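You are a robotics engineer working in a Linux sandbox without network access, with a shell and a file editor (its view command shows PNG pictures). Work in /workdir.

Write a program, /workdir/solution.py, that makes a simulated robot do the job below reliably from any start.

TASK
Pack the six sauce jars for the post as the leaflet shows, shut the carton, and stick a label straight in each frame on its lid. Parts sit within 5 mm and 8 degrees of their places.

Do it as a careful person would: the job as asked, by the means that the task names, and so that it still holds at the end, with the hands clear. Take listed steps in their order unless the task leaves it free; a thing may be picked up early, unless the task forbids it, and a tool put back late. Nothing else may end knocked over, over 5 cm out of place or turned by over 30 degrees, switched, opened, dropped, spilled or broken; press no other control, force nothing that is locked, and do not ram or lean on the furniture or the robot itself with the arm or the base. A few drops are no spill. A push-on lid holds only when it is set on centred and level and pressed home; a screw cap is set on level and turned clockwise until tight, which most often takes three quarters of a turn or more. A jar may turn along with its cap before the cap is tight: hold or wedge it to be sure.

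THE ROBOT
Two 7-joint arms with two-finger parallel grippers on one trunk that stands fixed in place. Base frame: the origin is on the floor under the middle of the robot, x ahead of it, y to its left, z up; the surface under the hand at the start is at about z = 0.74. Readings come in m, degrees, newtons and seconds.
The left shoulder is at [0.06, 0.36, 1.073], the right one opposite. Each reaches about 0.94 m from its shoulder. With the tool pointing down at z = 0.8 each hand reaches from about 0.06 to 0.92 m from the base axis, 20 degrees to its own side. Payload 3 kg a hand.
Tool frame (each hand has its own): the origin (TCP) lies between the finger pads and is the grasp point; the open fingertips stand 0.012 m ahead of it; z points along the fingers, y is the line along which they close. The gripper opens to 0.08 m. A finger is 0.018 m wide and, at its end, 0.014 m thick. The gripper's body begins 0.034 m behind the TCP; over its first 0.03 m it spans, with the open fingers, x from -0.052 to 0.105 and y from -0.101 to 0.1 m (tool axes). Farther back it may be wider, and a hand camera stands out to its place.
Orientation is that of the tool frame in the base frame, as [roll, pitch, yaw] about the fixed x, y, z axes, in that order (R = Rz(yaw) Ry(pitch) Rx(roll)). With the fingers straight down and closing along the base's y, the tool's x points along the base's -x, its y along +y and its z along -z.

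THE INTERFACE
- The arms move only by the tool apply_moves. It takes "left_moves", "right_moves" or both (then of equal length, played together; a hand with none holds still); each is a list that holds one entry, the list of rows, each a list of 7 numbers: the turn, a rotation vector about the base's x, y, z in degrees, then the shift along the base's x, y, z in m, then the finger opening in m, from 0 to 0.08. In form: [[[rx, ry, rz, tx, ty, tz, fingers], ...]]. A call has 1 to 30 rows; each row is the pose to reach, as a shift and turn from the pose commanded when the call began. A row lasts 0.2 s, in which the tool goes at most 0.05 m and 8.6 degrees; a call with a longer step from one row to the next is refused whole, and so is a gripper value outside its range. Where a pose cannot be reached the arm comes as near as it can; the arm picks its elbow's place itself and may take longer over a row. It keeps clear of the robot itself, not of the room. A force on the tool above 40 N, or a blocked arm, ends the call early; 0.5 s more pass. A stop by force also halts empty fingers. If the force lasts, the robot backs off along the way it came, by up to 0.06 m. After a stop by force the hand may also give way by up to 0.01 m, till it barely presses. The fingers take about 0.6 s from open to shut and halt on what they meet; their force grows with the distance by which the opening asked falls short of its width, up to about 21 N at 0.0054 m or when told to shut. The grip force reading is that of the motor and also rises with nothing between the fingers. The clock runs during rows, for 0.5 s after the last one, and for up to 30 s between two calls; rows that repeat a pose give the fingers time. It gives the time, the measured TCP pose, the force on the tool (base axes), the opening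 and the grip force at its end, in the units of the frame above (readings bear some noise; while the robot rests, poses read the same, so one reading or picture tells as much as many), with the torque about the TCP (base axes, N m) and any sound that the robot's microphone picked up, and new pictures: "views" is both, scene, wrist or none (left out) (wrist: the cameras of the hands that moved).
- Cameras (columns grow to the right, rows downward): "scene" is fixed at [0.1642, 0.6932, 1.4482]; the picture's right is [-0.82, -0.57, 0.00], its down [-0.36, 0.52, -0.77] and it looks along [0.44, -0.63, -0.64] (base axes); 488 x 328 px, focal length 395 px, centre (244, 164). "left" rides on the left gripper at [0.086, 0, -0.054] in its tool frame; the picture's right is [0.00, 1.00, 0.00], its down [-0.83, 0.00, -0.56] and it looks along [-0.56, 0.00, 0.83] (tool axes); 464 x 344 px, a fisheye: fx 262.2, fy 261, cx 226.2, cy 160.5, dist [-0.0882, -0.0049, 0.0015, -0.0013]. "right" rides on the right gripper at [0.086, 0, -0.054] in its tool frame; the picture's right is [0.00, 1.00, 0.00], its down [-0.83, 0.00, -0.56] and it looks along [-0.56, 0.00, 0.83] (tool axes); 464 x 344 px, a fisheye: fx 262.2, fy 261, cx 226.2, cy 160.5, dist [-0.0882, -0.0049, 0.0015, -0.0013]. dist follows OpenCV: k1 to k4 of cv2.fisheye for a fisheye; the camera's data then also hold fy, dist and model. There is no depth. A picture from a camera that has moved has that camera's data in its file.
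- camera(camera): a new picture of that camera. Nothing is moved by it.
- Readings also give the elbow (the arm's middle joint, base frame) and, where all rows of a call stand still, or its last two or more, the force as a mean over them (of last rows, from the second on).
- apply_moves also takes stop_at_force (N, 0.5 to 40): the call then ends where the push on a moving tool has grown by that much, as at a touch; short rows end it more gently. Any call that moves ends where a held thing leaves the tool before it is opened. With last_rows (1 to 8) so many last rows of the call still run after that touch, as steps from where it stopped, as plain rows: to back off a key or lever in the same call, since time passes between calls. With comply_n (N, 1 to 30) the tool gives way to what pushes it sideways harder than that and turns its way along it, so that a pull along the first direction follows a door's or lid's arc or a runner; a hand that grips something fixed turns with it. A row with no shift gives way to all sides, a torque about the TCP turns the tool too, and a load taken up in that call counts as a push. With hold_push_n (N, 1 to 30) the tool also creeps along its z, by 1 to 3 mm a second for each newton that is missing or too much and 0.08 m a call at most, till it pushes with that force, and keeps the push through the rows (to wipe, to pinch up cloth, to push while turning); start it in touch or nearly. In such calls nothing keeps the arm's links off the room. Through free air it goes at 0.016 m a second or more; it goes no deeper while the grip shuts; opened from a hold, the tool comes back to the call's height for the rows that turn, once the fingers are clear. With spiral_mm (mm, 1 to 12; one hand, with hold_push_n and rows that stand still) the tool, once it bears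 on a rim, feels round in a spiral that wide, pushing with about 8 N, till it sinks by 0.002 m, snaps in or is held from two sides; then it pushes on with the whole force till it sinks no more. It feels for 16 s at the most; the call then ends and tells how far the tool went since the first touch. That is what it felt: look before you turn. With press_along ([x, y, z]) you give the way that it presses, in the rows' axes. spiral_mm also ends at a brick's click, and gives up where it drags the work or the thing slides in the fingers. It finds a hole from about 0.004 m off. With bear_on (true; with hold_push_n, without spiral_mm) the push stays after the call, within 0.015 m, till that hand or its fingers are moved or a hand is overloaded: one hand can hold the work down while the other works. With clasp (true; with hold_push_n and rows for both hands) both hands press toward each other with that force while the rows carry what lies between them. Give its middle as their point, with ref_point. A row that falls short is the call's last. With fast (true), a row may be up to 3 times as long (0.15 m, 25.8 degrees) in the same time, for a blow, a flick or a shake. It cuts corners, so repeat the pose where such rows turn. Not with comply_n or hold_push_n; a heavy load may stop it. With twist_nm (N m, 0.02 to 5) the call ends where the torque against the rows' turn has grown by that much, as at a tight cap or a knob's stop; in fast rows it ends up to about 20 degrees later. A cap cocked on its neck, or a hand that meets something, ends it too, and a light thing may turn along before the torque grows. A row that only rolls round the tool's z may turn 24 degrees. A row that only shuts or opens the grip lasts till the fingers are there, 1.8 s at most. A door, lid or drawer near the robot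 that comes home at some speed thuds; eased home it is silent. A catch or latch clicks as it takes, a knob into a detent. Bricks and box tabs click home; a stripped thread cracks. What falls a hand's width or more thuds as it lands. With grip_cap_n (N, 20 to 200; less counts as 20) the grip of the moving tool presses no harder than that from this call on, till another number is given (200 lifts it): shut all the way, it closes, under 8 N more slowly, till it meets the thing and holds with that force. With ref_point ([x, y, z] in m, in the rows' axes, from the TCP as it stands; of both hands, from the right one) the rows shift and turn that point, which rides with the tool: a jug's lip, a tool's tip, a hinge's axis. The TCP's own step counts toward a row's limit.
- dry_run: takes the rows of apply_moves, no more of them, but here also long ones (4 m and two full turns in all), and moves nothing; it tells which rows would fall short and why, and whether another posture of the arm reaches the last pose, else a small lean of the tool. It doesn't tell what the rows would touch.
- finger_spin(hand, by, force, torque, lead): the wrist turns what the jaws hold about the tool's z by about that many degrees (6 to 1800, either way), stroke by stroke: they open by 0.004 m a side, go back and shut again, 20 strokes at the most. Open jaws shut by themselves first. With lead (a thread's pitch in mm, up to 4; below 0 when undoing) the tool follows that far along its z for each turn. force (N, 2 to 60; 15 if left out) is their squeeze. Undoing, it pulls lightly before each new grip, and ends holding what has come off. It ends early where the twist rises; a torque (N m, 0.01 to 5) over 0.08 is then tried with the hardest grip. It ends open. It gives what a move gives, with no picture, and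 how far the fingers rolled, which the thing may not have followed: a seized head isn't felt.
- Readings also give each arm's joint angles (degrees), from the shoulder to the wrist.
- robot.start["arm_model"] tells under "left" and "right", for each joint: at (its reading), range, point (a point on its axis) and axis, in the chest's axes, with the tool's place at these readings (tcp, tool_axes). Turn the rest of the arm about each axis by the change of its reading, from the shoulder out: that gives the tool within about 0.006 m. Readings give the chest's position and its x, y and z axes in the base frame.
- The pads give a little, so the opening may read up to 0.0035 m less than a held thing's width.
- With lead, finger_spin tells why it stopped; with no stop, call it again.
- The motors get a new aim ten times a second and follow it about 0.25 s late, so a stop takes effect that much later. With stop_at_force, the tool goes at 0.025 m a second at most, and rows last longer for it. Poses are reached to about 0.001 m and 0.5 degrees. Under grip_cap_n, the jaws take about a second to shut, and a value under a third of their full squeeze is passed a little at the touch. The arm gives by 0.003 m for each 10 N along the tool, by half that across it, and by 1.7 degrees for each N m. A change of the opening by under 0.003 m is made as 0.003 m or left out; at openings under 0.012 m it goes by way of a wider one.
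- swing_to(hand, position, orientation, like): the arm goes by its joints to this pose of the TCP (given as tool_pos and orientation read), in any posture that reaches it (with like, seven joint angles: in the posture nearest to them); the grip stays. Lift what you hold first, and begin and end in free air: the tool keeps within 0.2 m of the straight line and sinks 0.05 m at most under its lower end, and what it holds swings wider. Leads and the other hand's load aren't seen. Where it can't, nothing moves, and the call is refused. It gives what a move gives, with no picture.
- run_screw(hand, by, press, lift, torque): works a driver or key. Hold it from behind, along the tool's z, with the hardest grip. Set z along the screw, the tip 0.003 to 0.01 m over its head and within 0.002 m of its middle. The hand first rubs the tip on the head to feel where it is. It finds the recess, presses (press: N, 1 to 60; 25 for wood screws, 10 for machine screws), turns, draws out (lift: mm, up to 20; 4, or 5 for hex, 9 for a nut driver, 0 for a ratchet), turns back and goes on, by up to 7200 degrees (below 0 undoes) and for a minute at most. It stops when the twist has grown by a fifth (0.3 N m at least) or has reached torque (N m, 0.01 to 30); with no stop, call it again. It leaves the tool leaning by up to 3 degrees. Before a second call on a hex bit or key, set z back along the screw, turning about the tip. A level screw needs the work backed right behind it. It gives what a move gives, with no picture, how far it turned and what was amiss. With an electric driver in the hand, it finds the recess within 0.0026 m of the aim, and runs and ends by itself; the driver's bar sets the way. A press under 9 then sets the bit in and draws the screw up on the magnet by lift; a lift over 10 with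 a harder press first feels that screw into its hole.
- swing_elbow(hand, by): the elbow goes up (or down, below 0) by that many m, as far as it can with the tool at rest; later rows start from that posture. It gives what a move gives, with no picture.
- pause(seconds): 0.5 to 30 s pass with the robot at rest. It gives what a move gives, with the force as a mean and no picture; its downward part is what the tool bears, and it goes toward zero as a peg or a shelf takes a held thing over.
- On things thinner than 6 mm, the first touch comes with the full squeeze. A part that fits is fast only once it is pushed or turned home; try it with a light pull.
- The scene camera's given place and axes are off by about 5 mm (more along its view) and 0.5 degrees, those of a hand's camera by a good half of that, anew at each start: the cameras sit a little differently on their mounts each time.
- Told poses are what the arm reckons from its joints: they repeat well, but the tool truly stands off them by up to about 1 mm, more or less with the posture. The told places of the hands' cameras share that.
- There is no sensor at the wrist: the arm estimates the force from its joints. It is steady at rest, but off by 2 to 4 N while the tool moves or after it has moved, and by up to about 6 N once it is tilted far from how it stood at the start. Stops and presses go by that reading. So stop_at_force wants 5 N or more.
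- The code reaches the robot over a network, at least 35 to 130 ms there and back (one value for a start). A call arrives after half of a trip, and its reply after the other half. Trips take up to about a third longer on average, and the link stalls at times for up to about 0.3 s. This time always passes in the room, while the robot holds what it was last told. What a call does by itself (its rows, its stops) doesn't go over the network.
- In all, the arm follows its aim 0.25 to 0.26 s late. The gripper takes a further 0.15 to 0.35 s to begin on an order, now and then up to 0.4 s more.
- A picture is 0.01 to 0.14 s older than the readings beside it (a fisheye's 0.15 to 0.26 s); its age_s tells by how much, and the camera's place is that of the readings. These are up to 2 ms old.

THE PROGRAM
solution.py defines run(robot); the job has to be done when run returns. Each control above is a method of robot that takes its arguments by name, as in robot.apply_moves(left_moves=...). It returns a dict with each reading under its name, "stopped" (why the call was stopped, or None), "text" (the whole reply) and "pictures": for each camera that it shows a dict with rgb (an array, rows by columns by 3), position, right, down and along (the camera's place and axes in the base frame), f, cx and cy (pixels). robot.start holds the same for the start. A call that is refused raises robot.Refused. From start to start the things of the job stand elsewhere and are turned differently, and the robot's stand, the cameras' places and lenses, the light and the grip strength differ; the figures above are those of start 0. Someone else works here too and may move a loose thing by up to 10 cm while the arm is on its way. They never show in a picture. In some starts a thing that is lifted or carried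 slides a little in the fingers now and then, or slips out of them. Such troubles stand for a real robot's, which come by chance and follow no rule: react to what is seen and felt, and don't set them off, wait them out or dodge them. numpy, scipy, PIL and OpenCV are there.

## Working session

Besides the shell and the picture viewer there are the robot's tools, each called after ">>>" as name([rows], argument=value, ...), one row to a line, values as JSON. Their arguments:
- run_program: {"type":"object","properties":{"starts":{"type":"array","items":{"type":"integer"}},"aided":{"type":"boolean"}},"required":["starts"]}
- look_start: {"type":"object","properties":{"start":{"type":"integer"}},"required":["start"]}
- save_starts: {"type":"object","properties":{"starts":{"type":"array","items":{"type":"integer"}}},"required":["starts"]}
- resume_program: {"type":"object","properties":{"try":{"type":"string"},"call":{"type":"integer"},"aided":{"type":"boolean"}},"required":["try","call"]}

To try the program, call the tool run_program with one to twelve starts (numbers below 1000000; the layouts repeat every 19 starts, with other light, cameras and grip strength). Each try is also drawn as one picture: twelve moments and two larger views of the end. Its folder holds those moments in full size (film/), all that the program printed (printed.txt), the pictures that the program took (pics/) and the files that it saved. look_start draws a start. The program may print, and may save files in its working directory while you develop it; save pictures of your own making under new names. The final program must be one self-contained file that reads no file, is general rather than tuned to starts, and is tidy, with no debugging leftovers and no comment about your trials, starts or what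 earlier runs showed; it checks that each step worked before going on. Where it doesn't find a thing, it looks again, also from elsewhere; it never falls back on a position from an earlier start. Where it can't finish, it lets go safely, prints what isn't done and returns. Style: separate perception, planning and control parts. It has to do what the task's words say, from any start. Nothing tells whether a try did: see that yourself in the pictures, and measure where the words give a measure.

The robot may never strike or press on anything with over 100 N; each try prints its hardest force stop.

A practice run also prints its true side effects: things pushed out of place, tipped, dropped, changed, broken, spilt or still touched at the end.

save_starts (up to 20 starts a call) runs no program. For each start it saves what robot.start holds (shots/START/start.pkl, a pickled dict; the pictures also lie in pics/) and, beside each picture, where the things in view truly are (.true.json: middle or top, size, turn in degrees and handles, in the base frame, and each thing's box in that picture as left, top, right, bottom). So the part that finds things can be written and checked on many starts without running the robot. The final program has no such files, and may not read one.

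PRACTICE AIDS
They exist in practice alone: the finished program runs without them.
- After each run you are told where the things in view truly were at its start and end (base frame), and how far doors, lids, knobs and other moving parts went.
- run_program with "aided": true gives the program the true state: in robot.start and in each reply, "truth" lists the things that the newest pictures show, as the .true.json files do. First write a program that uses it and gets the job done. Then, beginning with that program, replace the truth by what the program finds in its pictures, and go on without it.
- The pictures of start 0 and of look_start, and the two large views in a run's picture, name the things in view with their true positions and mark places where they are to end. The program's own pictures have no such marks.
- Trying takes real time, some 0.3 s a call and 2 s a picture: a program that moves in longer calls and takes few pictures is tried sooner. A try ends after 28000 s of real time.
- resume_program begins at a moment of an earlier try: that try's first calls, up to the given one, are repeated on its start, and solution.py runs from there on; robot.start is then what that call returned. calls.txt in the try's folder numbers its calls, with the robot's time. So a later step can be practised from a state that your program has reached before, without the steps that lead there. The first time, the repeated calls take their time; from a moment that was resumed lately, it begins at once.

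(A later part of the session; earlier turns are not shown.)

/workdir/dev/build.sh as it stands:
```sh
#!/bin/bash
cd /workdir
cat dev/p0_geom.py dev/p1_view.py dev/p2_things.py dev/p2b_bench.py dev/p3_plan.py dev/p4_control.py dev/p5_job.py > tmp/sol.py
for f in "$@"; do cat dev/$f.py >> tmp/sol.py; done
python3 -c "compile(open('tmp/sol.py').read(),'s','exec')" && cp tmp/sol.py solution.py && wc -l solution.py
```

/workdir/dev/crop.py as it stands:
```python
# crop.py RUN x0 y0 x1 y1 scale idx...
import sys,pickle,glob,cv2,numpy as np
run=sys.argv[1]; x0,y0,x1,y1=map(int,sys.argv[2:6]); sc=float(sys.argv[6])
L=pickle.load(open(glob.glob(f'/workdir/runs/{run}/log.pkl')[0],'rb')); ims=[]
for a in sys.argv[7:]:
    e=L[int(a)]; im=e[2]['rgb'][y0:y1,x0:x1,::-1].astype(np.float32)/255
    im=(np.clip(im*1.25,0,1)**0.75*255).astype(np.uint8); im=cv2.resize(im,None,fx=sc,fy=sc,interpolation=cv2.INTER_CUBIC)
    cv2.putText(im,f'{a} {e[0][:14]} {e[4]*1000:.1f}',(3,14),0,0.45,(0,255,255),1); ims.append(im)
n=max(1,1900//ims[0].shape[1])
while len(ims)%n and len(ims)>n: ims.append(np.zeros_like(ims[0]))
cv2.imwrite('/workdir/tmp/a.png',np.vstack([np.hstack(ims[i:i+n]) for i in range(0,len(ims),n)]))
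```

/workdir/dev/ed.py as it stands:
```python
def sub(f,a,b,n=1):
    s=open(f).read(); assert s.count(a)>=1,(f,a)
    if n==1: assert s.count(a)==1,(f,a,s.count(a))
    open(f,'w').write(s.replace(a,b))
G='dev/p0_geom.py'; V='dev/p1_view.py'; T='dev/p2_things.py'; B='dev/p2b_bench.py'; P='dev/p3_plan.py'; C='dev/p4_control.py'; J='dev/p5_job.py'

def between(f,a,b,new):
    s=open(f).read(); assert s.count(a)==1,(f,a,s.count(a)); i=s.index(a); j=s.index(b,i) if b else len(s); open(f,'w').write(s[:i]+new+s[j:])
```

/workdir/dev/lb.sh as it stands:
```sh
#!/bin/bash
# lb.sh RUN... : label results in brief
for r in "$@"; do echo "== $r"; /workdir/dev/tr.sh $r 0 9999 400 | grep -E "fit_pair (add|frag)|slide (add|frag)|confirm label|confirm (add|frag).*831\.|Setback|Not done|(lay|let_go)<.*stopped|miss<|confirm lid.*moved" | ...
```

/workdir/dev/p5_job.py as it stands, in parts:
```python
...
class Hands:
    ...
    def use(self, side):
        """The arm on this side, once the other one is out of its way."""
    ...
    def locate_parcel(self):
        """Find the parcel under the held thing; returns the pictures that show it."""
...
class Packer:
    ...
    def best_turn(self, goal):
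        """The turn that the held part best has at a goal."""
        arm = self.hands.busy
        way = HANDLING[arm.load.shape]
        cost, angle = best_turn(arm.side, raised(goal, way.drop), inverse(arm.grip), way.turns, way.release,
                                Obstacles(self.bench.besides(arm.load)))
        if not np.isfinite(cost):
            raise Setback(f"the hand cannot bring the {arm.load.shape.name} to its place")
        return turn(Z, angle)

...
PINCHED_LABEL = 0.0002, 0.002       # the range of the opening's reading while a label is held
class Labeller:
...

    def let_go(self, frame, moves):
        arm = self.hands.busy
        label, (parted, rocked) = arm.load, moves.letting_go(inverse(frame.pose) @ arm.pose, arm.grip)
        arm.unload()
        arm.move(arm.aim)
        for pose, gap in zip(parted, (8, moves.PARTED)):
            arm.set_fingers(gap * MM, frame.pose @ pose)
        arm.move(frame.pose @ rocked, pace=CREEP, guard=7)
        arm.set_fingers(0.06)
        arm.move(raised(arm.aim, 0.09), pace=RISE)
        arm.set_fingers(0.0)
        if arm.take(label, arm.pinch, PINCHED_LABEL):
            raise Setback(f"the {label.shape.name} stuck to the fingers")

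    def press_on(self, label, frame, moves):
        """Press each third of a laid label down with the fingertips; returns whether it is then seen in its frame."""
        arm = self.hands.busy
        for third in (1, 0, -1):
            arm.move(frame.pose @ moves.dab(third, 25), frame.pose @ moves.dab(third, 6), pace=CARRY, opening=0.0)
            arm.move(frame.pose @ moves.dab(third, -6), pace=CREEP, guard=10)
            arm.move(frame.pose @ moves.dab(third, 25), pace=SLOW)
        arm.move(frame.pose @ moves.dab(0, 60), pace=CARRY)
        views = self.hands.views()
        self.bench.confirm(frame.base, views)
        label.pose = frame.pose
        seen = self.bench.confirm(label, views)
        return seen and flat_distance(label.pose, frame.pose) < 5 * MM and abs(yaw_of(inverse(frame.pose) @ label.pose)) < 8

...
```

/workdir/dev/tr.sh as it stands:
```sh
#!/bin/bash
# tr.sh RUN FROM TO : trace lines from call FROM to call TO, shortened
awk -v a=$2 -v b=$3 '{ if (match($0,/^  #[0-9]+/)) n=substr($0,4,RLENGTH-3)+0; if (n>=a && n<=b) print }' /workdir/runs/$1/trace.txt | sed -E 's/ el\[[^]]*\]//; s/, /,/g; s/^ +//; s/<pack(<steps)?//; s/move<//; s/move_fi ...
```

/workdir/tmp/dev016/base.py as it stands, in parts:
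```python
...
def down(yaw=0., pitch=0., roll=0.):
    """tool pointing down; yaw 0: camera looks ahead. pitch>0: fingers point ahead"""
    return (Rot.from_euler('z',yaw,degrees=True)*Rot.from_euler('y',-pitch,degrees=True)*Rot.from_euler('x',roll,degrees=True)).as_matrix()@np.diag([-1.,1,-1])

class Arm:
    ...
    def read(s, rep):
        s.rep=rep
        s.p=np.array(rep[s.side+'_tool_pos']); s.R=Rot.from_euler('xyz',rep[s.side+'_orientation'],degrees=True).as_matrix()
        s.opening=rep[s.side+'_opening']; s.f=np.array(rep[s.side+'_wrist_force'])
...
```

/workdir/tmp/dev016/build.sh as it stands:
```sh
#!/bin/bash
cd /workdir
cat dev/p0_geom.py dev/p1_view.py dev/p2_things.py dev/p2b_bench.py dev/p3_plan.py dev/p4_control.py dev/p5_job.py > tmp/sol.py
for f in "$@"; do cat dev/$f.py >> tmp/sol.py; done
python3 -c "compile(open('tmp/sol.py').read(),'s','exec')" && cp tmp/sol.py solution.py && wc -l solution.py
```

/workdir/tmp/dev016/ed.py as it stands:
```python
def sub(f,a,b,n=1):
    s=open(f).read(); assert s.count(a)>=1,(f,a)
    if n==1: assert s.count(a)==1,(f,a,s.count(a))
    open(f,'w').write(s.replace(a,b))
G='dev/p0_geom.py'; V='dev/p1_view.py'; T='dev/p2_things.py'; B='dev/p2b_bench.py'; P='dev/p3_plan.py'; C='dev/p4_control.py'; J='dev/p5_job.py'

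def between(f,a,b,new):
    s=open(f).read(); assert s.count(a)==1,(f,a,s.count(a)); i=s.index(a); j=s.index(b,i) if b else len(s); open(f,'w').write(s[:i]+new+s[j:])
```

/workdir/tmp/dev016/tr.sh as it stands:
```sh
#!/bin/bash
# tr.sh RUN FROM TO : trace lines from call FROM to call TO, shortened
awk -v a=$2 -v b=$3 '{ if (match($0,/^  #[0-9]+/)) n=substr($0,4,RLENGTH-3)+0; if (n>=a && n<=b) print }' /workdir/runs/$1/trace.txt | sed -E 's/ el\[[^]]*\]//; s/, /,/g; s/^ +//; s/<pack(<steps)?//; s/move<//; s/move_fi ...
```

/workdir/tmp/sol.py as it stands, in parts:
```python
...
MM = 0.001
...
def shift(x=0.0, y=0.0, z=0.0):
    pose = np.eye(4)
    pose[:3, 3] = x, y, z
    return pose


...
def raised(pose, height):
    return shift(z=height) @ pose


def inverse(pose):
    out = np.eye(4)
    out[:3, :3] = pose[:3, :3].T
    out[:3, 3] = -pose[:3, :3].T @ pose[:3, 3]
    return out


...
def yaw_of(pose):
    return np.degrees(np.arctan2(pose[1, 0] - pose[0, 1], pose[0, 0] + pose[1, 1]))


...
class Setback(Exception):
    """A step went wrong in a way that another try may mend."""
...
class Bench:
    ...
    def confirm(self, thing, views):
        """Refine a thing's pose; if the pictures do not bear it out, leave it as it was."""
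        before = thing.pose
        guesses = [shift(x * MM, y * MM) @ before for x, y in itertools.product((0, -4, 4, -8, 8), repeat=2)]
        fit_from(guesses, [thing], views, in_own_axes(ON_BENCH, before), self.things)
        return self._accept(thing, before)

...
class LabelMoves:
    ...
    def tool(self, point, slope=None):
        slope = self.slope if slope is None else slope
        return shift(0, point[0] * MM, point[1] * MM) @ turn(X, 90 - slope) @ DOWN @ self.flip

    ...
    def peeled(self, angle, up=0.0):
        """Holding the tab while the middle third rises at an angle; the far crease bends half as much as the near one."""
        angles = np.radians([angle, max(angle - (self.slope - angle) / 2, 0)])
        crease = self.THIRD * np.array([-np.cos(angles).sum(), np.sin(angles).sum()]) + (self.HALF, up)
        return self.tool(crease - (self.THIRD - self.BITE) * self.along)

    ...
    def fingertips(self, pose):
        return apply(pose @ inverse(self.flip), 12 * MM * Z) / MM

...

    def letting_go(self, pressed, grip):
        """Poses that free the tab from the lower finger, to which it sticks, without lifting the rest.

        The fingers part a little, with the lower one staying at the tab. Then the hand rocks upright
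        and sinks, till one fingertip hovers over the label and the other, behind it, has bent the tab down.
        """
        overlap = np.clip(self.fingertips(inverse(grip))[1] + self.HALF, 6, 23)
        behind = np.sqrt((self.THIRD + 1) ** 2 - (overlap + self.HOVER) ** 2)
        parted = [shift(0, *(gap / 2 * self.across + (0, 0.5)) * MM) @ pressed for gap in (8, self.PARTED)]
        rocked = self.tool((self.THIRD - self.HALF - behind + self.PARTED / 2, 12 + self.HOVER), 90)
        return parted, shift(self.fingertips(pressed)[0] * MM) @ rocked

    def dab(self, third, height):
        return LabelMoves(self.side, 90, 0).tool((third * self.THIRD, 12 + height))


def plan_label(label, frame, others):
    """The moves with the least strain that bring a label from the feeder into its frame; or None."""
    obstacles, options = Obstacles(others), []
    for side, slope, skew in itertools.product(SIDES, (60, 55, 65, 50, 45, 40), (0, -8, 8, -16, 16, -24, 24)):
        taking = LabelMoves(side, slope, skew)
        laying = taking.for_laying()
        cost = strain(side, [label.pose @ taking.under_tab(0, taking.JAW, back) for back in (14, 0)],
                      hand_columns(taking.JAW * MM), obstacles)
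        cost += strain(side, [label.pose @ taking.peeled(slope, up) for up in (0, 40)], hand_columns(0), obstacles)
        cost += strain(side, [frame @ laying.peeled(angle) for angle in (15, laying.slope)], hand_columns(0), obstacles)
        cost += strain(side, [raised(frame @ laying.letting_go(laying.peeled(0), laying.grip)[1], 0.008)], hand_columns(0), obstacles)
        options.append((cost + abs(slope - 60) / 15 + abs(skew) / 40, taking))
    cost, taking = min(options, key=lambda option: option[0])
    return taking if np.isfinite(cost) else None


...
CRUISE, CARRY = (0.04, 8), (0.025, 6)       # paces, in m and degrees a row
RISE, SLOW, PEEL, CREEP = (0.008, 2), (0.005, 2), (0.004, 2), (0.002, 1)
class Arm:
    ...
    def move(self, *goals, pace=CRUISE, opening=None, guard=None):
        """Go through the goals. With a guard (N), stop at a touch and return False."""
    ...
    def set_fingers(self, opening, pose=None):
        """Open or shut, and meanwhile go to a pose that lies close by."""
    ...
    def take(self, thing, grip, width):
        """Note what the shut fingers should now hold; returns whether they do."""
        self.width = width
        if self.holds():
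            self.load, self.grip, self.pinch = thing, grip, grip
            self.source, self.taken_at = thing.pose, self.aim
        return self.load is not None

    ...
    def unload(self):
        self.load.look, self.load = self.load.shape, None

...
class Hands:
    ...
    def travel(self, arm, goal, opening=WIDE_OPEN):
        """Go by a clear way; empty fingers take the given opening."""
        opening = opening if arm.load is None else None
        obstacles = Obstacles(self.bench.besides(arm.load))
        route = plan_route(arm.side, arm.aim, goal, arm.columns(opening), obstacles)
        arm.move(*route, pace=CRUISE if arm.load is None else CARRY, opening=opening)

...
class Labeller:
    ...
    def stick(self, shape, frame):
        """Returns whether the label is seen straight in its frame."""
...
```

```bash
cd /workdir && dev/tr.sh 022_start13 0 40 230 | grep -v PIC | head -50; tail -c 1200 dev/xstate.py
```

```text
Step: restore.
#1 t846.8 r travel<use n16 [420.2 -460.4 1039.4 | 180 0 -179.8] e[0.2,-0.4,-0.6] F[-1.0,0.9,0.9] op0.0798 gf0.1 
#2 t849.1 l travel<aim n9 [629.9 105.0 935.4 | 180 0.3 86.3] e[0,-0.1,0.2] F[3.2,2.4,0.8] op0.0003 gf44.8 
#3 t852.9 r travel<post_watcher n16 [444.6 -28.4 972.4 | 180 36.9 -150.0] e[-0.5,-0.3,-0.5] F[0.1,-0.1,-0.3] op0.0798 gf0.0 
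confirm lid -> True sup 0.77/264 [626.4 50.2 764.0 | 0 0 -93.9] moved [-0.1 0.1 0 | 0 0 0] TRUE-est [0.6,-0.2,0] yaw -0.1
fit_pair address label -> True sup 0.80/45 [629.8 104.1 898.7 | -90.1 0.5 -93.7] moved [0.7 0.7 0 | 0 0 0.8] TRUE-est [0.2,-0.1,7.3] yaw -0.7
fit_pair lid -> True sup 0.76/263 [626.4 50.2 764.0 | 0 0 -93.9] TRUE-est [0.6,-0.2,0] yaw -0.1
slide address label [-1.2 0 0.7 | 0 0.8 0]
#6 t855.5 l lay<leaflet_steps n7 [638.2 105.9 916.6 | 154.8 0.7 85.9] e[0.5,0.1,-0.2] F[1.5,-0.3,0.8] op0.0003 gf43.6 
#7 t860.6 l lay<leaflet_steps n23 [607.9 107.8 860.2 | 154.8 0.7 85.9] e[0.5,-0.1,0.3] F[3.3,0.3,2.3] op0.0003 gf43.4 
#8 t862.6 l lay<leaflet_steps n7 [606.4 107.7 851.1 | 154.8 0.7 85.9] e[-0.5,-0.2,-0.3] F[1.0,-0.2,1.7] op0.0003 gf43.9 
#9 t864.2 l set_fingers<open_one_finger<let_go n3 [610.0 107.2 852.7 | 154.9 0.7 85.9] e[0.3,-0.5,0] F[1.4,1.1,0.9] op0.0066 gf0.1 
#11 t865.9 l set_fingers<open_one_finger<let_go n3 [612.1 107.7 854.0 | 154.9 0.7 85.9] e[-0.5,0.2,-0.1] F[0.4,-1.9,-0.9] op0.0129 gf0.5 
#12 t867.2 l set_fingers<open_one_finger<let_go n3 [615.8 107.4 855.5 | 154.9 0.7 85.9] e[0.2,0.1,0] F[1.3,0.3,-0.6] op0.0199 gf0.0 
#14 t868.7 l set_fingers<open_one_finger<let_go n3 [618.4 106.8 856.9 | 154.9 0.7 85.9] e[-0.1,-0.3,0.1] F[0.8,1.7,-0.1] op0.0259 gf0.3 
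#15 t875.2 l let_go<leaflet_steps n30 [610.3 106.8 847.9 | -175.9 -0.1 86.0] e[-0.6,0.4,-0.3] F[1.4,0.4,1.3] op0.0259 gf0.0 
#17 t876.3 l let_go<leaflet_steps n2 [611.6 106.6 847.9 | -175.9 -0.1 86.0] e[0.7,0.2,-0.3] F[1.1,0,-0.3] op0.0259 gf0.1 
#19 t877.8 l let_go<leaflet_steps n6 [611.7 106.5 845.4 | -175.9 -0.1 86.0] e[0.8,0.1,4.2] F[0.4,1.0,0.8] op0.0259 gf0.1 ["stopped in row 4 (left hand): the force on the tool changed by as much as was asked; the commanded pose now
#21 t879.5 l set_fingers<open_one_finger<let_go n3 [608.0 106.5 845.8 | -175.9 -0.1 86.0] e[-0.7,-0.2,0.2] F[0.5,1.8,2.0] op0.0318 gf0.1 
#23 t881.1 l set_fingers<open_one_finger<let_go n3 [605.3 106.8 845.9 | -175.9 -0.1 86.0] e[-0.4,-0.1,0.1] F[1.9,0.7,0.8] op0.0378 gf0.1 
#24 t882.7 l set_fingers<open_one_finger<let_go n3 [602.4 107.5 846.2 | -175.9 -0.1 86.0] e[-0.3,0.4,0.2] F[2.0,1.5,1.0] op0.0437 gf0.0 
#26 t884.1 l set_fingers<open_one_finger<let_go n3 [598.9 107.1 846.4 | -176.0 -0.1 86.0] e[-0.8,-0.2,0.1] F[1.3,0.9,0.4] op0.05 gf0.1 
#27 t887.5 l let_go<leaflet_steps n14 [599.7 107.0 936.4 | -175.9 -0.1 86.0] e[0.2,-0.3,0.1] F[1.0,0.4,-0.5] op0.05 gf0.0 
#29 t889.1 l set_fingers<let_go<leaflet_steps n2 [599.7 107.1 936.3 | -175.9 -0.1 86.0] e[0.2,-0.1,0] F[1.0,0.4,-0.6] op0.0 gf34.0 
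#30 t891.3 l press_on<leaflet_steps n8 [656.1 103.4 848.9 | 180 0 86.5] e[-0.6,0.1,-0.3] F[2.6,0.2,-0.3] op0.0 gf33.9 
#31 t893.1 l press_on<leaflet_steps n8 [656.6 103.4 843.6 | 180 0 86.5] e[-0.1,0.1,6.4] F[1.7,1.2,1.5] op0.0 gf34.1 ["stopped in row 6 (left hand): the force on the tool changed by as much as was asked; the commanded pose now lies
#32 t895.0 l press_on<leaflet_steps n7 [656.6 103.2 867.7 | 180 0 86.0] e[-0.1,-0.1,-0.5] F[1.7,-0.4,0.9] op0.0 gf34.0 
#33 t896.8 l press_on<leaflet_steps n6 [630.4 104.9 848.7 | 180 0 86.0] e[0.3,-0.2,-0.5] F[1.0,0.8,1.1] op0.0 gf34.1 
#34 t898.8 l press_on<leaflet_steps n8 [630.2 104.6 843.7 | 180 0 86.0] e[0.1,-0.5,6.5] F[3.0,-1.1,2.7] op0.0 gf33.6 ["stopped in row 7 (left hand): the force on the tool changed by as much as was asked; the commanded pose now lie
#35 t900.7 l press_on<leaflet_steps n7 [630.1 105.2 868.1 | 180 0 86.0] e[0,0.1,-0.1] F[1.3,1.7,-1.3] op0.0 gf34.4 
#36 t902.5 l press_on<leaflet_steps n6 [603.6 106.9 848.9 | 180 0 86.0] e[0.1,0,-0.3] F[2.0,1.0,1.6] op0.0 gf33.8 
#37 t904.3 l press_on<leaflet_steps n8 [603.3 107.0 843.5 | 180 0 86.0] e[-0.2,0.1,6.3] F[0.4,2.4,5.3] op0.0 gf33.8 ["stopped in row 6 (left hand): the force on the tool changed by as much as was asked; the commanded pose now lies
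#38 t906.2 l press_on<leaflet_steps n7 [604.3 106.8 868.2 | 180 0 86.5] e[0.8,-0.1,0] F[-0.3,1.4,-0.1] op0.0 gf33.8 
#39 t907.6 l press_on<leaflet_steps n4 [630.4 105.1 902.9 | 180 0 86.5] e[0.3,0,-0.3] F[0,0.2,-0.2] op0.0 gf34.5 
2676407, 0.0015892818518823486, -0.0013356310830938574], [0.0017098367259509258, 0.9999922301513865, 0.0035519143047424277, 0.0010387381079482387], [-0.0015953627781973116, -0.0035491871800313684, 0.999992429015324, -0.00042902700818622433], [0.0, 0.0, 0.0, 1.0]], [[-0.6923296869131403, -0.4988201118107697, 0.5214001348981838, 0.49748379110605145], [-0.39875056545121373, 0.8667054409818602, 0.29969929116495475, -0.11014143331499233], [-0.601396367773443, -0.0004178821966666682, -0.7989507082438686, 0.9657154802844772], [0.0, 0.0, 0.0, 1.0]], 0.08]}, 'busy': 'left'}
def restore(hands):
    SH={s.name:s for s in (CARTON,PAD,RACK,SLEEVE,JAR,LID,FEEDER,LEAFLET,LONG,SHORT,FRAGILE,ADDRESS)}; b=hands.bench
    b.things=[Thing(SH[n],np.array(p)) for n,p,l in _ST['things']]
    for t,(n,p,l) in zip(b.things,_ST['things']): t.level=l
    b.packed={b.things[i]:np.array(o) for i,o in _ST['packed'].items()}; b.spots=[np.array(s) for s in _ST['spots']]
    b.parcel=next((t for t in b.things if t.shape is CARTON),None) or b.one(LID)
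    for s,(m,aim,asked) in _ST['arms'].items(): hands.arms[s].mount.pose=np.array(m)
    if hands.busy.side!=_ST['busy']: hands.busy,hands.idle=hands.idle,hands.busy
```

```bash
cd /workdir && cat > tmp/e.py <<'EOF'
exec(open('dev/ed.py').read())
between(P,"    def letting_go(self, pressed, grip):","    def dab(",'''    def parted(self, pressed, gap):
        """The fingers have parted from a pose in which they held the tab; the lower one has stayed at it."""
        return shift(0, *(gap / 2 * self.across + (0, 0.5)) * MM) @ pressed

    def rocked(self, pressed, grip):
        """Just beyond upright: the upper fingertip hovers over the label, and the lower one has bent the tab down."""
        overlap = np.clip(self.fingertips(inverse(grip))[1] + self.HALF, 6, 22)
        behind = np.sqrt((self.THIRD + 1) ** 2 - (overlap + 3) ** 2)
        place = self.THIRD - self.HALF - behind + self.PARTED / 2, 14 + self.HOVER
        return shift(self.fingertips(pressed)[0] * MM) @ self.tool(place, 94)

    def opened_by(self, more):
        """The step, in the tool frame, that keeps the upper finger in place while the fingers open further."""
        return inverse(self.flip) @ shift(y=-more / 2 * MM) @ self.flip

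''')
sub(P,"[raised(frame @ laying.letting_go(laying.peeled(0), laying.grip)[1], 0.008)]","[raised(frame @ laying.rocked(laying.peeled(0), laying.grip), 0.008)]")
between(J,"    def let_go(self, frame, moves):","    def press_on(",'''    def let_go(self, frame, moves):
        """The tab sticks to the lower finger. The upper one holds the label down while that one pulls free."""
        arm = self.hands.busy
        label, pressed = arm.load, inverse(frame.pose) @ arm.pose
        rocked = frame.pose @ moves.rocked(pressed, arm.grip)
        arm.unload()
        arm.move(arm.aim)
        for gap in (8, moves.PARTED):
            arm.set_fingers(gap * MM, frame.pose @ moves.parted(pressed, gap))
        arm.move(rocked, raised(rocked, -6 * MM), pace=CREEP, guard=7)
        arm.move(raised(arm.aim, -1.5 * MM), pace=CREEP)
        for _ in range(5):
            arm.set_fingers(arm.asked + 4 * MM, arm.aim @ moves.opened_by(4))
        arm.move(raised(arm.pose, 0.09), pace=RISE)
        arm.set_fingers(0.0)
        if arm.take(label, arm.pinch, PINCHED_LABEL):
            raise Setback(f"the {label.shape.name} stuck to the fingers")

''')
sub(J,'''        arm = self.hands.busy
        for third in (1, 0, -1):
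''','''        arm = self.hands.use(moves.side)
        self.hands.locate_parcel()
        for third in (1, 0, -1):
''')
EOF
python3 tmp/e.py && sed -n '/def use/,/return self.busy/p' dev/p5_job.py
```

```text
    def use(self, side):
        """The arm on this side, once the other one is out of its way."""
        if side != self.busy.side:
            self.busy, self.idle = self.idle, self.busy
        self.watching = False
        if np.abs(self.idle.aim - rest_pose(self.idle.side)).max() > 0.02:
            self.travel(self.idle, rest_pose(self.idle.side))
        return self.busy
```

```bash
cd /workdir && cat > tmp/e.py <<'EOF'
exec(open('dev/ed.py').read())
between(J,"    def press_on(self, label, frame, moves):","    def stick(",'''    def press_on(self, label, frame, moves):
        """Press each third of a laid label down with the fingertips; returns whether it is then seen in its frame."""
        hands, arm = self.hands, self.hands.arms[moves.side]
        if arm is not hands.busy:
            hands.travel(hands.use(moves.side), frame.pose @ moves.dab(0, 90), 0.0)
        hands.locate_parcel()
        for third in (1, 0, -1):
            arm.move(*(frame.pose @ moves.dab(third, height) for height in (40, 6)), pace=CARRY, opening=0.0)
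            arm.move(frame.pose @ moves.dab(third, -6), pace=CREEP, guard=10)
            arm.move(frame.pose @ moves.dab(third, 40), pace=RISE)
        arm.move(frame.pose @ moves.dab(0, 60), pace=CARRY)
        views = hands.locate_parcel()
        label.pose = frame.pose
        seen = self.bench.confirm(label, views)
        error = inverse(frame.pose) @ label.pose
        return seen and np.linalg.norm(error[:2, 3]) < 5 * MM and abs(yaw_of(error)) < 8

''')
EOF
python3 tmp/e.py && dev/build.sh tail xstate xl2
```

```text
2029 solution.py
```

>>> resume_program(try="027_start30", call=104, aided=true)

```text
start 30: the program ran to its end; ended at 293 s after 47 calls; force stops 0; side effects: none; picture: runs/030_start30/film.png
truly, at the start (base frame, m): jar carton middle [0.677, -0.034, 0.763], turned -96.0 degrees; foam pad middle [0.497, -0.06, 0.745], turned 93.0 degrees; long divider middle [0.553, 0.176, 0.764], turned -77.0 degrees; short divider middle [0.512, 0.167, 0.764], turned -77.0 degrees; short divider middle [0.471, 0.158, 0.764], turned -77.0 degrees; net sleeve middle [0.462, -0.2, 0.764], turned 94.0 degrees; sauce jar middle [0.649, -0.205, 0.775], turned -140.0 degrees; net sleeve middle [0.453, -0.283, 0.764], turned -115.0 degrees; sauce jar middle [0.648, -0.293, 0.775], turned -117.0 degrees; net sleeve middle [0.494, -0.38, 0.764], turned 115.0 degrees; sauce jar middle [0.662, -0.371, 0.775], turned 95.0 degrees; net sleeve middle [0.548, -0.208, 0.764], turned 133.0 degrees; sauce jar middle [0.746, -0.196, 0.775], turned -75.0 degrees; net sleeve middle [0.552, -0.296, 0.764], turned 158.0 degrees; sauce jar middle [0.746, -0.282, 0.775], turned -54.0 degrees; net sleeve middle [0.584, -0.38, 0.764], turned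 160.0 degrees
truly, at the end (base frame, m): jar carton middle [0.681, -0.036, 0.763], turned -96.0 degrees; foam pad middle [0.497, -0.06, 0.745], turned 93.0 degrees; long divider middle [0.553, 0.176, 0.764], turned -77.0 degrees; short divider middle [0.512, 0.167, 0.764], turned -77.0 degrees; short divider middle [0.471, 0.158, 0.764], turned -77.0 degrees; net sleeve middle [0.462, -0.2, 0.764], turned 94.0 degrees; sauce jar middle [0.649, -0.205, 0.775], turned -140.0 degrees; net sleeve middle [0.453, -0.283, 0.764], turned -115.0 degrees; sauce jar middle [0.648, -0.293, 0.775], turned -117.0 degrees; net sleeve middle [0.494, -0.38, 0.764], turned 115.0 degrees; sauce jar middle [0.662, -0.371, 0.775], turned 95.0 degrees; net sleeve middle [0.548, -0.208, 0.764], turned 133.0 degrees; sauce jar middle [0.746, -0.196, 0.775], turned -75.0 degrees; net sleeve middle [0.552, -0.296, 0.764], turned 158.0 degrees; sauce jar middle [0.746, -0.282, 0.775], turned -54.0 degrees; net sleeve middle [0.584, -0.38, 0.764], turned 160.0 degrees
straight True
The parcel is packed, shut and labelled.
cpu 2.229276822
```

```bash
cd /workdir && dev/tr.sh 030_start30 7 60 200 | grep -v PIC | head -50; python3 dev/crop.py 030_start30 110 20 380 270 1.7 4 5 6 7 9 11 12 13
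```

```text
#7 t237.6 l lay<leaflet_steps n16 [652.9 -85.4 853.1 | 160.0 -0.3 84.1] e[0.4,-0.5,4.0] F[1.1,0.6,0.3] op0.0003 gf39.1 ["stopped in row 15 (left hand): the force on the tool changed by as much as was 
#8 t238.4 l let_go<leaflet_steps n1 [652.9 -85.4 853.1 | 160.0 -0.3 84.1] e[0,0.0,0] F[0.9,0.7,0.3] op0.0003 gf38.7 
#10 t239.9 l set_fingers<let_go<leaflet_steps n3 [657.2 -85.5 854.8 | 160.0 -0.3 84.2] e[0.6,0.3,-0.2] F[2.2,1.4,-0.8] op0.009 gf0.0 
#12 t241.4 l set_fingers<let_go<leaflet_steps n3 [665.0 -86.5 858.0 | 160.0 -0.3 84.2] e[0,0.2,0] F[1.3,-0.5,-0.5] op0.0258 gf0.0 
#14 t248.2 l let_go<leaflet_steps n30 [653.0 -86.0 845.1 | -176.5 0.1 84.0] e[0.2,-0.7,4.1] F[1.0,0,1.0] op0.0258 gf0.0 ["stopped in row 30 (left hand): the force on the tool changed by as much as was
#16 t249.5 l let_go<leaflet_steps n3 [653.1 -86.0 844.9 | -176.7 0.1 84.0] e[0.1,0,1.3] F[-0.3,1.0,4.1] op0.0255 gf0.1 
#18 t251.4 l set_fingers<let_go<leaflet_steps n3 [652.4 -85.9 845.1 | -176.8 0.1 84.0] e[1.4,-0.1,1.0] F[2.7,-0.2,3.3] op0.03 gf0.8 
#20 t253.1 l set_fingers<let_go<leaflet_steps n3 [650.4 -85.9 845.4 | -176.6 0.2 84.0] e[0.9,-0.3,0.9] F[3.1,-0.8,3.2] op0.0342 gf0.8 
#22 t254.9 l set_fingers<let_go<leaflet_steps n3 [647.5 -85.6 845.3 | -176.6 0.2 84.0] e[-0.3,-0.1,0.4] F[2.7,-1.0,3.6] op0.0381 gf0.2 
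#24 t256.6 l set_fingers<let_go<leaflet_steps n3 [645.6 -85.0 845.5 | -177.0 0.2 84.0] e[-0.1,0.3,0.4] F[2.1,1.5,2.7] op0.042 gf0.3 
#26 t258.3 l set_fingers<let_go<leaflet_steps n3 [643.8 -85.1 845.7 | -177.0 0.2 84.0] e[0.1,-0.1,0.3] F[2.9,-0.6,3.0] op0.0462 gf0.6 
#28 t261.9 l let_go<leaflet_steps n14 [643.3 -85.0 933.8 | -176.6 0.2 83.9] e[-0.5,0.1,-1.9] F[2.3,0,-2.2] op0.0462 gf0.0 
#30 t263.4 l set_fingers<let_go<leaflet_steps n2 [643.3 -85.0 933.8 | -176.6 0.2 83.9] e[-0.4,0.1,-1.3] F[2.4,-0.1,-2.5] op0.0 gf27.3 
confirm lid -> True sup 0.76/271 [681.4 -34.1 764.0 | 0 0 -96.2] moved [1.2 2.3 0 | 0 0 0.1]
#34 t266.4 l press_on<leaflet_steps n9 [701.6 -91.4 848.5 | 180 -0.1 83.9] e[-0.5,0.3,-0.7] F[1.9,1.1,-0.2] op0.0 gf27.0 
#35 t268.3 l press_on<leaflet_steps n8 [702.1 -91.8 843.7 | 180 -0.1 83.9] e[0,-0.1,6.5] F[1.2,-0.8,-0.9] op0.0 gf27.1 ["stopped in row 7 (left hand): the force on the tool changed by as much as was a
#36 t270.3 l press_on<leaflet_steps n7 [702.3 -91.7 883.0 | 180 -0.1 83.9] e[0.2,0,-0.2] F[1.6,-0.2,-1.0] op0.0 gf27.7 
#37 t272.3 l press_on<leaflet_steps n7 [675.6 -88.8 848.7 | 180 -0.1 83.9] e[0.1,0,-0.5] F[2.1,1.0,-0.8] op0.0 gf27.1 
#38 t274.3 l press_on<leaflet_steps n8 [675.6 -88.5 843.7 | 180 0 83.9] e[0.1,0.3,6.5] F[2.8,0.2,0.2] op0.0 gf27.2 ["stopped in row 7 (left hand): the force on the tool changed by as much as was asked
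#39 t276.2 l press_on<leaflet_steps n7 [675.8 -89.2 882.9 | 180 0 83.9] e[0.3,-0.4,-0.3] F[1.5,-0.4,-1.3] op0.0 gf26.6 
#40 t278.2 l press_on<leaflet_steps n7 [648.9 -86.1 848.9 | 180 0 83.9] e[-0.1,-0.2,-0.3] F[1.7,0.3,0] op0.0 gf27.2 
#41 t280.2 l press_on<leaflet_steps n8 [649.0 -86.1 843.5 | 180 0 83.9] e[0,-0.2,6.3] F[1.5,1.2,1.8] op0.0 gf27.0 ["stopped in row 7 (left hand): the force on the tool changed by as much as was asked;
#42 t282.2 l press_on<leaflet_steps n7 [649.3 -86.2 882.7 | 180 0 83.9] e[0.3,-0.3,-0.5] F[0.7,1.5,-2.0] op0.0 gf27.1 
#43 t283.6 l press_on<leaflet_steps n4 [675.6 -88.6 902.8 | 180 0 83.9] e[0.1,0.2,-0.4] F[0.9,-0.2,-0.5] op0.0 gf27.5 
confirm lid -> True sup 0.69/268 [682.2 -34.6 764.0 | 0 0 -96.0] moved [0.4 0.8 0 | 0 0 0.2]
confirm fragile label -> True sup 1.00/97 [677.4 -89.5 831.2 | 0 0 -96.1] moved [0.1 0.9 0 | 0 0.0 -0.1]
straight True
#46 t287.7 r travel<use n15 [419.9 -460.6 1040.2 | 180 -0.4 179.8] e[-0.1,-0.6,0.2] F[0,-0.9,0.4] op0.0801 gf0.3 
#47 t293.2 l travel<use n24 [419.7 499.8 1039.6 | 180 0 179.9] e[-0.3,-0.2,-0.4] F[2.1,-0.5,-0.7] op0.0801 gf0.0 
The parcel is packed,shut and labelled.
cpu 2.229276822
```

View /workdir/tmp/a.png

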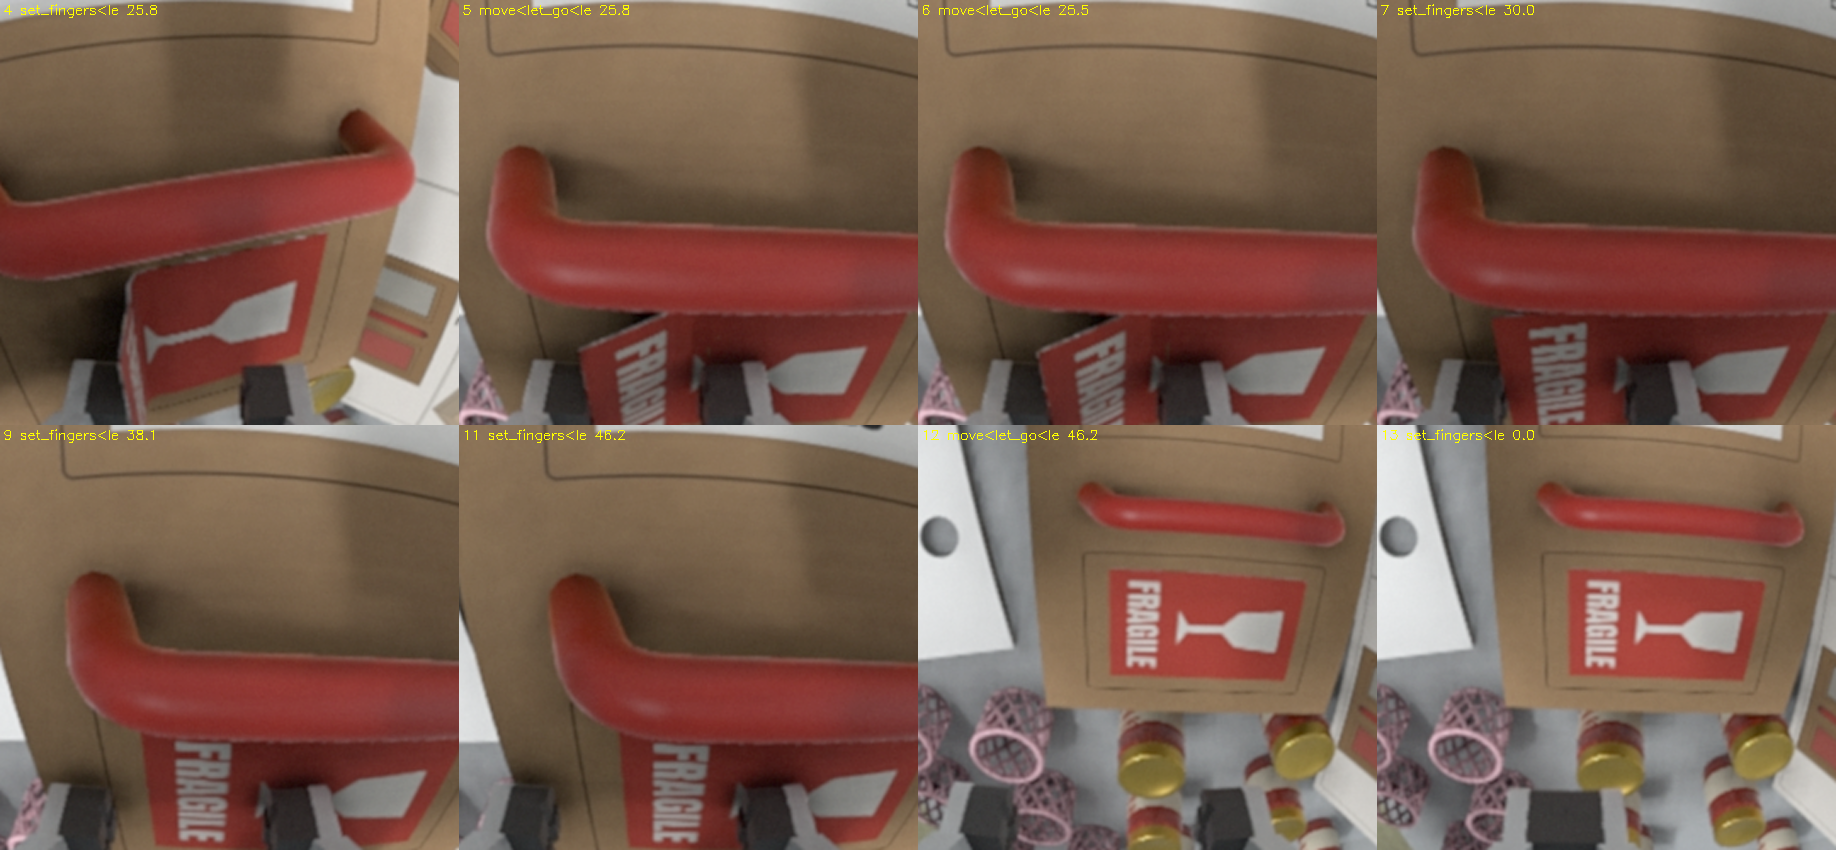

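```bash
cd /workdir && dev/build.sh tail xstate13 xlabel
```

```text
2031 solution.py
```

>>> resume_program(try="018_start13", call=377, aided=true)

```text
start 13: the program ran to its end; ended at 1023 s after 109 calls; force stops 0; side effects: none; picture: runs/031_start13/film.png
truly, at the start (base frame, m): jar carton middle [0.626, 0.053, 0.763], turned -95.0 degrees; foam pad middle [0.428, 0.075, 0.745], turned -100.0 degrees; long divider middle [0.44, 0.285, 0.764], turned -100.0 degrees; short divider middle [0.399, 0.292, 0.764], turned -100.0 degrees; short divider middle [0.357, 0.299, 0.764], turned -100.0 degrees; net sleeve middle [0.375, -0.087, 0.764], turned 94.0 degrees; sauce jar middle [0.548, -0.115, 0.775], turned -140.0 degrees; net sleeve middle [0.36, -0.169, 0.764], turned -153.0 degrees; sauce jar middle [0.547, -0.196, 0.775], turned -117.0 degrees; net sleeve middle [0.368, -0.28, 0.764], turned 124.0 degrees; sauce jar middle [0.585, -0.269, 0.775], turned 169.0 degrees; net sleeve middle [0.465, -0.11, 0.764], turned -8.0 degrees; sauce jar middle [0.661, -0.098, 0.775], turned -65.0 degrees; net sleeve middle [0.454, -0.197, 0.764], turned 155.0 degrees; sauce jar middle [0.695, -0.218, 0.775], turned -77.0 degrees; net sleeve middle [0.713, -0.292, 0.764], turned 6.0 degrees
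truly, at the end (base frame, m): jar carton middle [0.631, 0.048, 0.763], turned -93.0 degrees; carton lid middle [0.63, 0.048, 0.815], turned 87.0 degrees; address label middle [0.633, 0.104, 0.831], turned -93.0 degrees; fragile label middle [0.627, -0.006, 0.831], turned -94.0 degrees; blue label roll middle [0.443, 0.543, 0.76], turned -10.0 degrees; red label roll middle [0.533, 0.543, 0.76], turned -90.0 degrees; spool block middle [0.533, 0.633, 0.747], turned -90.0 degrees; yellow label roll middle [0.623, 0.543, 0.76], turned -50.0 degrees; divider stand middle [0.398, 0.292, 0.749], turned -100.0 degrees
straight True
The parcel is packed, shut and labelled.
cpu 5.438176093
```

```bash
cd /workdir && dev/lb.sh 031_start13
```

```text
== 031_start13
fit_pair address label sup 0.96/54  TRUE-est [0.1,0.3,-0.3] yaw -1.2
slide address label [-2.4 0.1 -7.4 | 0 1.3 -0.1]
#15 t874.3 l let_go<leaflet_steps n30 [618.3 107.3 845.5 | -176.0 -0.1 85.9] F[2.8,0.6,-0.2] op0.0259 gf0.9 STOP
   lid moved -0.3 2.0 0 | 0 0 -0.7
confirm address label sup 0.99/73  moved [-0.9 -0.5 0 | 0 0 -0.1] TRUE-est [0.4,-0.1,-0.2] yaw -0.3
fit_pair fragile label sup 1.00/55  TRUE-est [-0.2,-0.6,-0.9] yaw 0.2
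slide fragile label [-2.4 0.1 -6.8 | 0.1 -0.6 -0.3]
   lid moved 1.4 0.4 0 | 0 0 1.3
confirm fragile label sup 1.00/144  moved [0.2 0.6 0 | 0 0.0 -0.6] TRUE-est [0.5,0.2,-0.2] yaw 0.0
```

```bash
cd /workdir && dev/build.sh tail
```

```text
2002 solution.py
```

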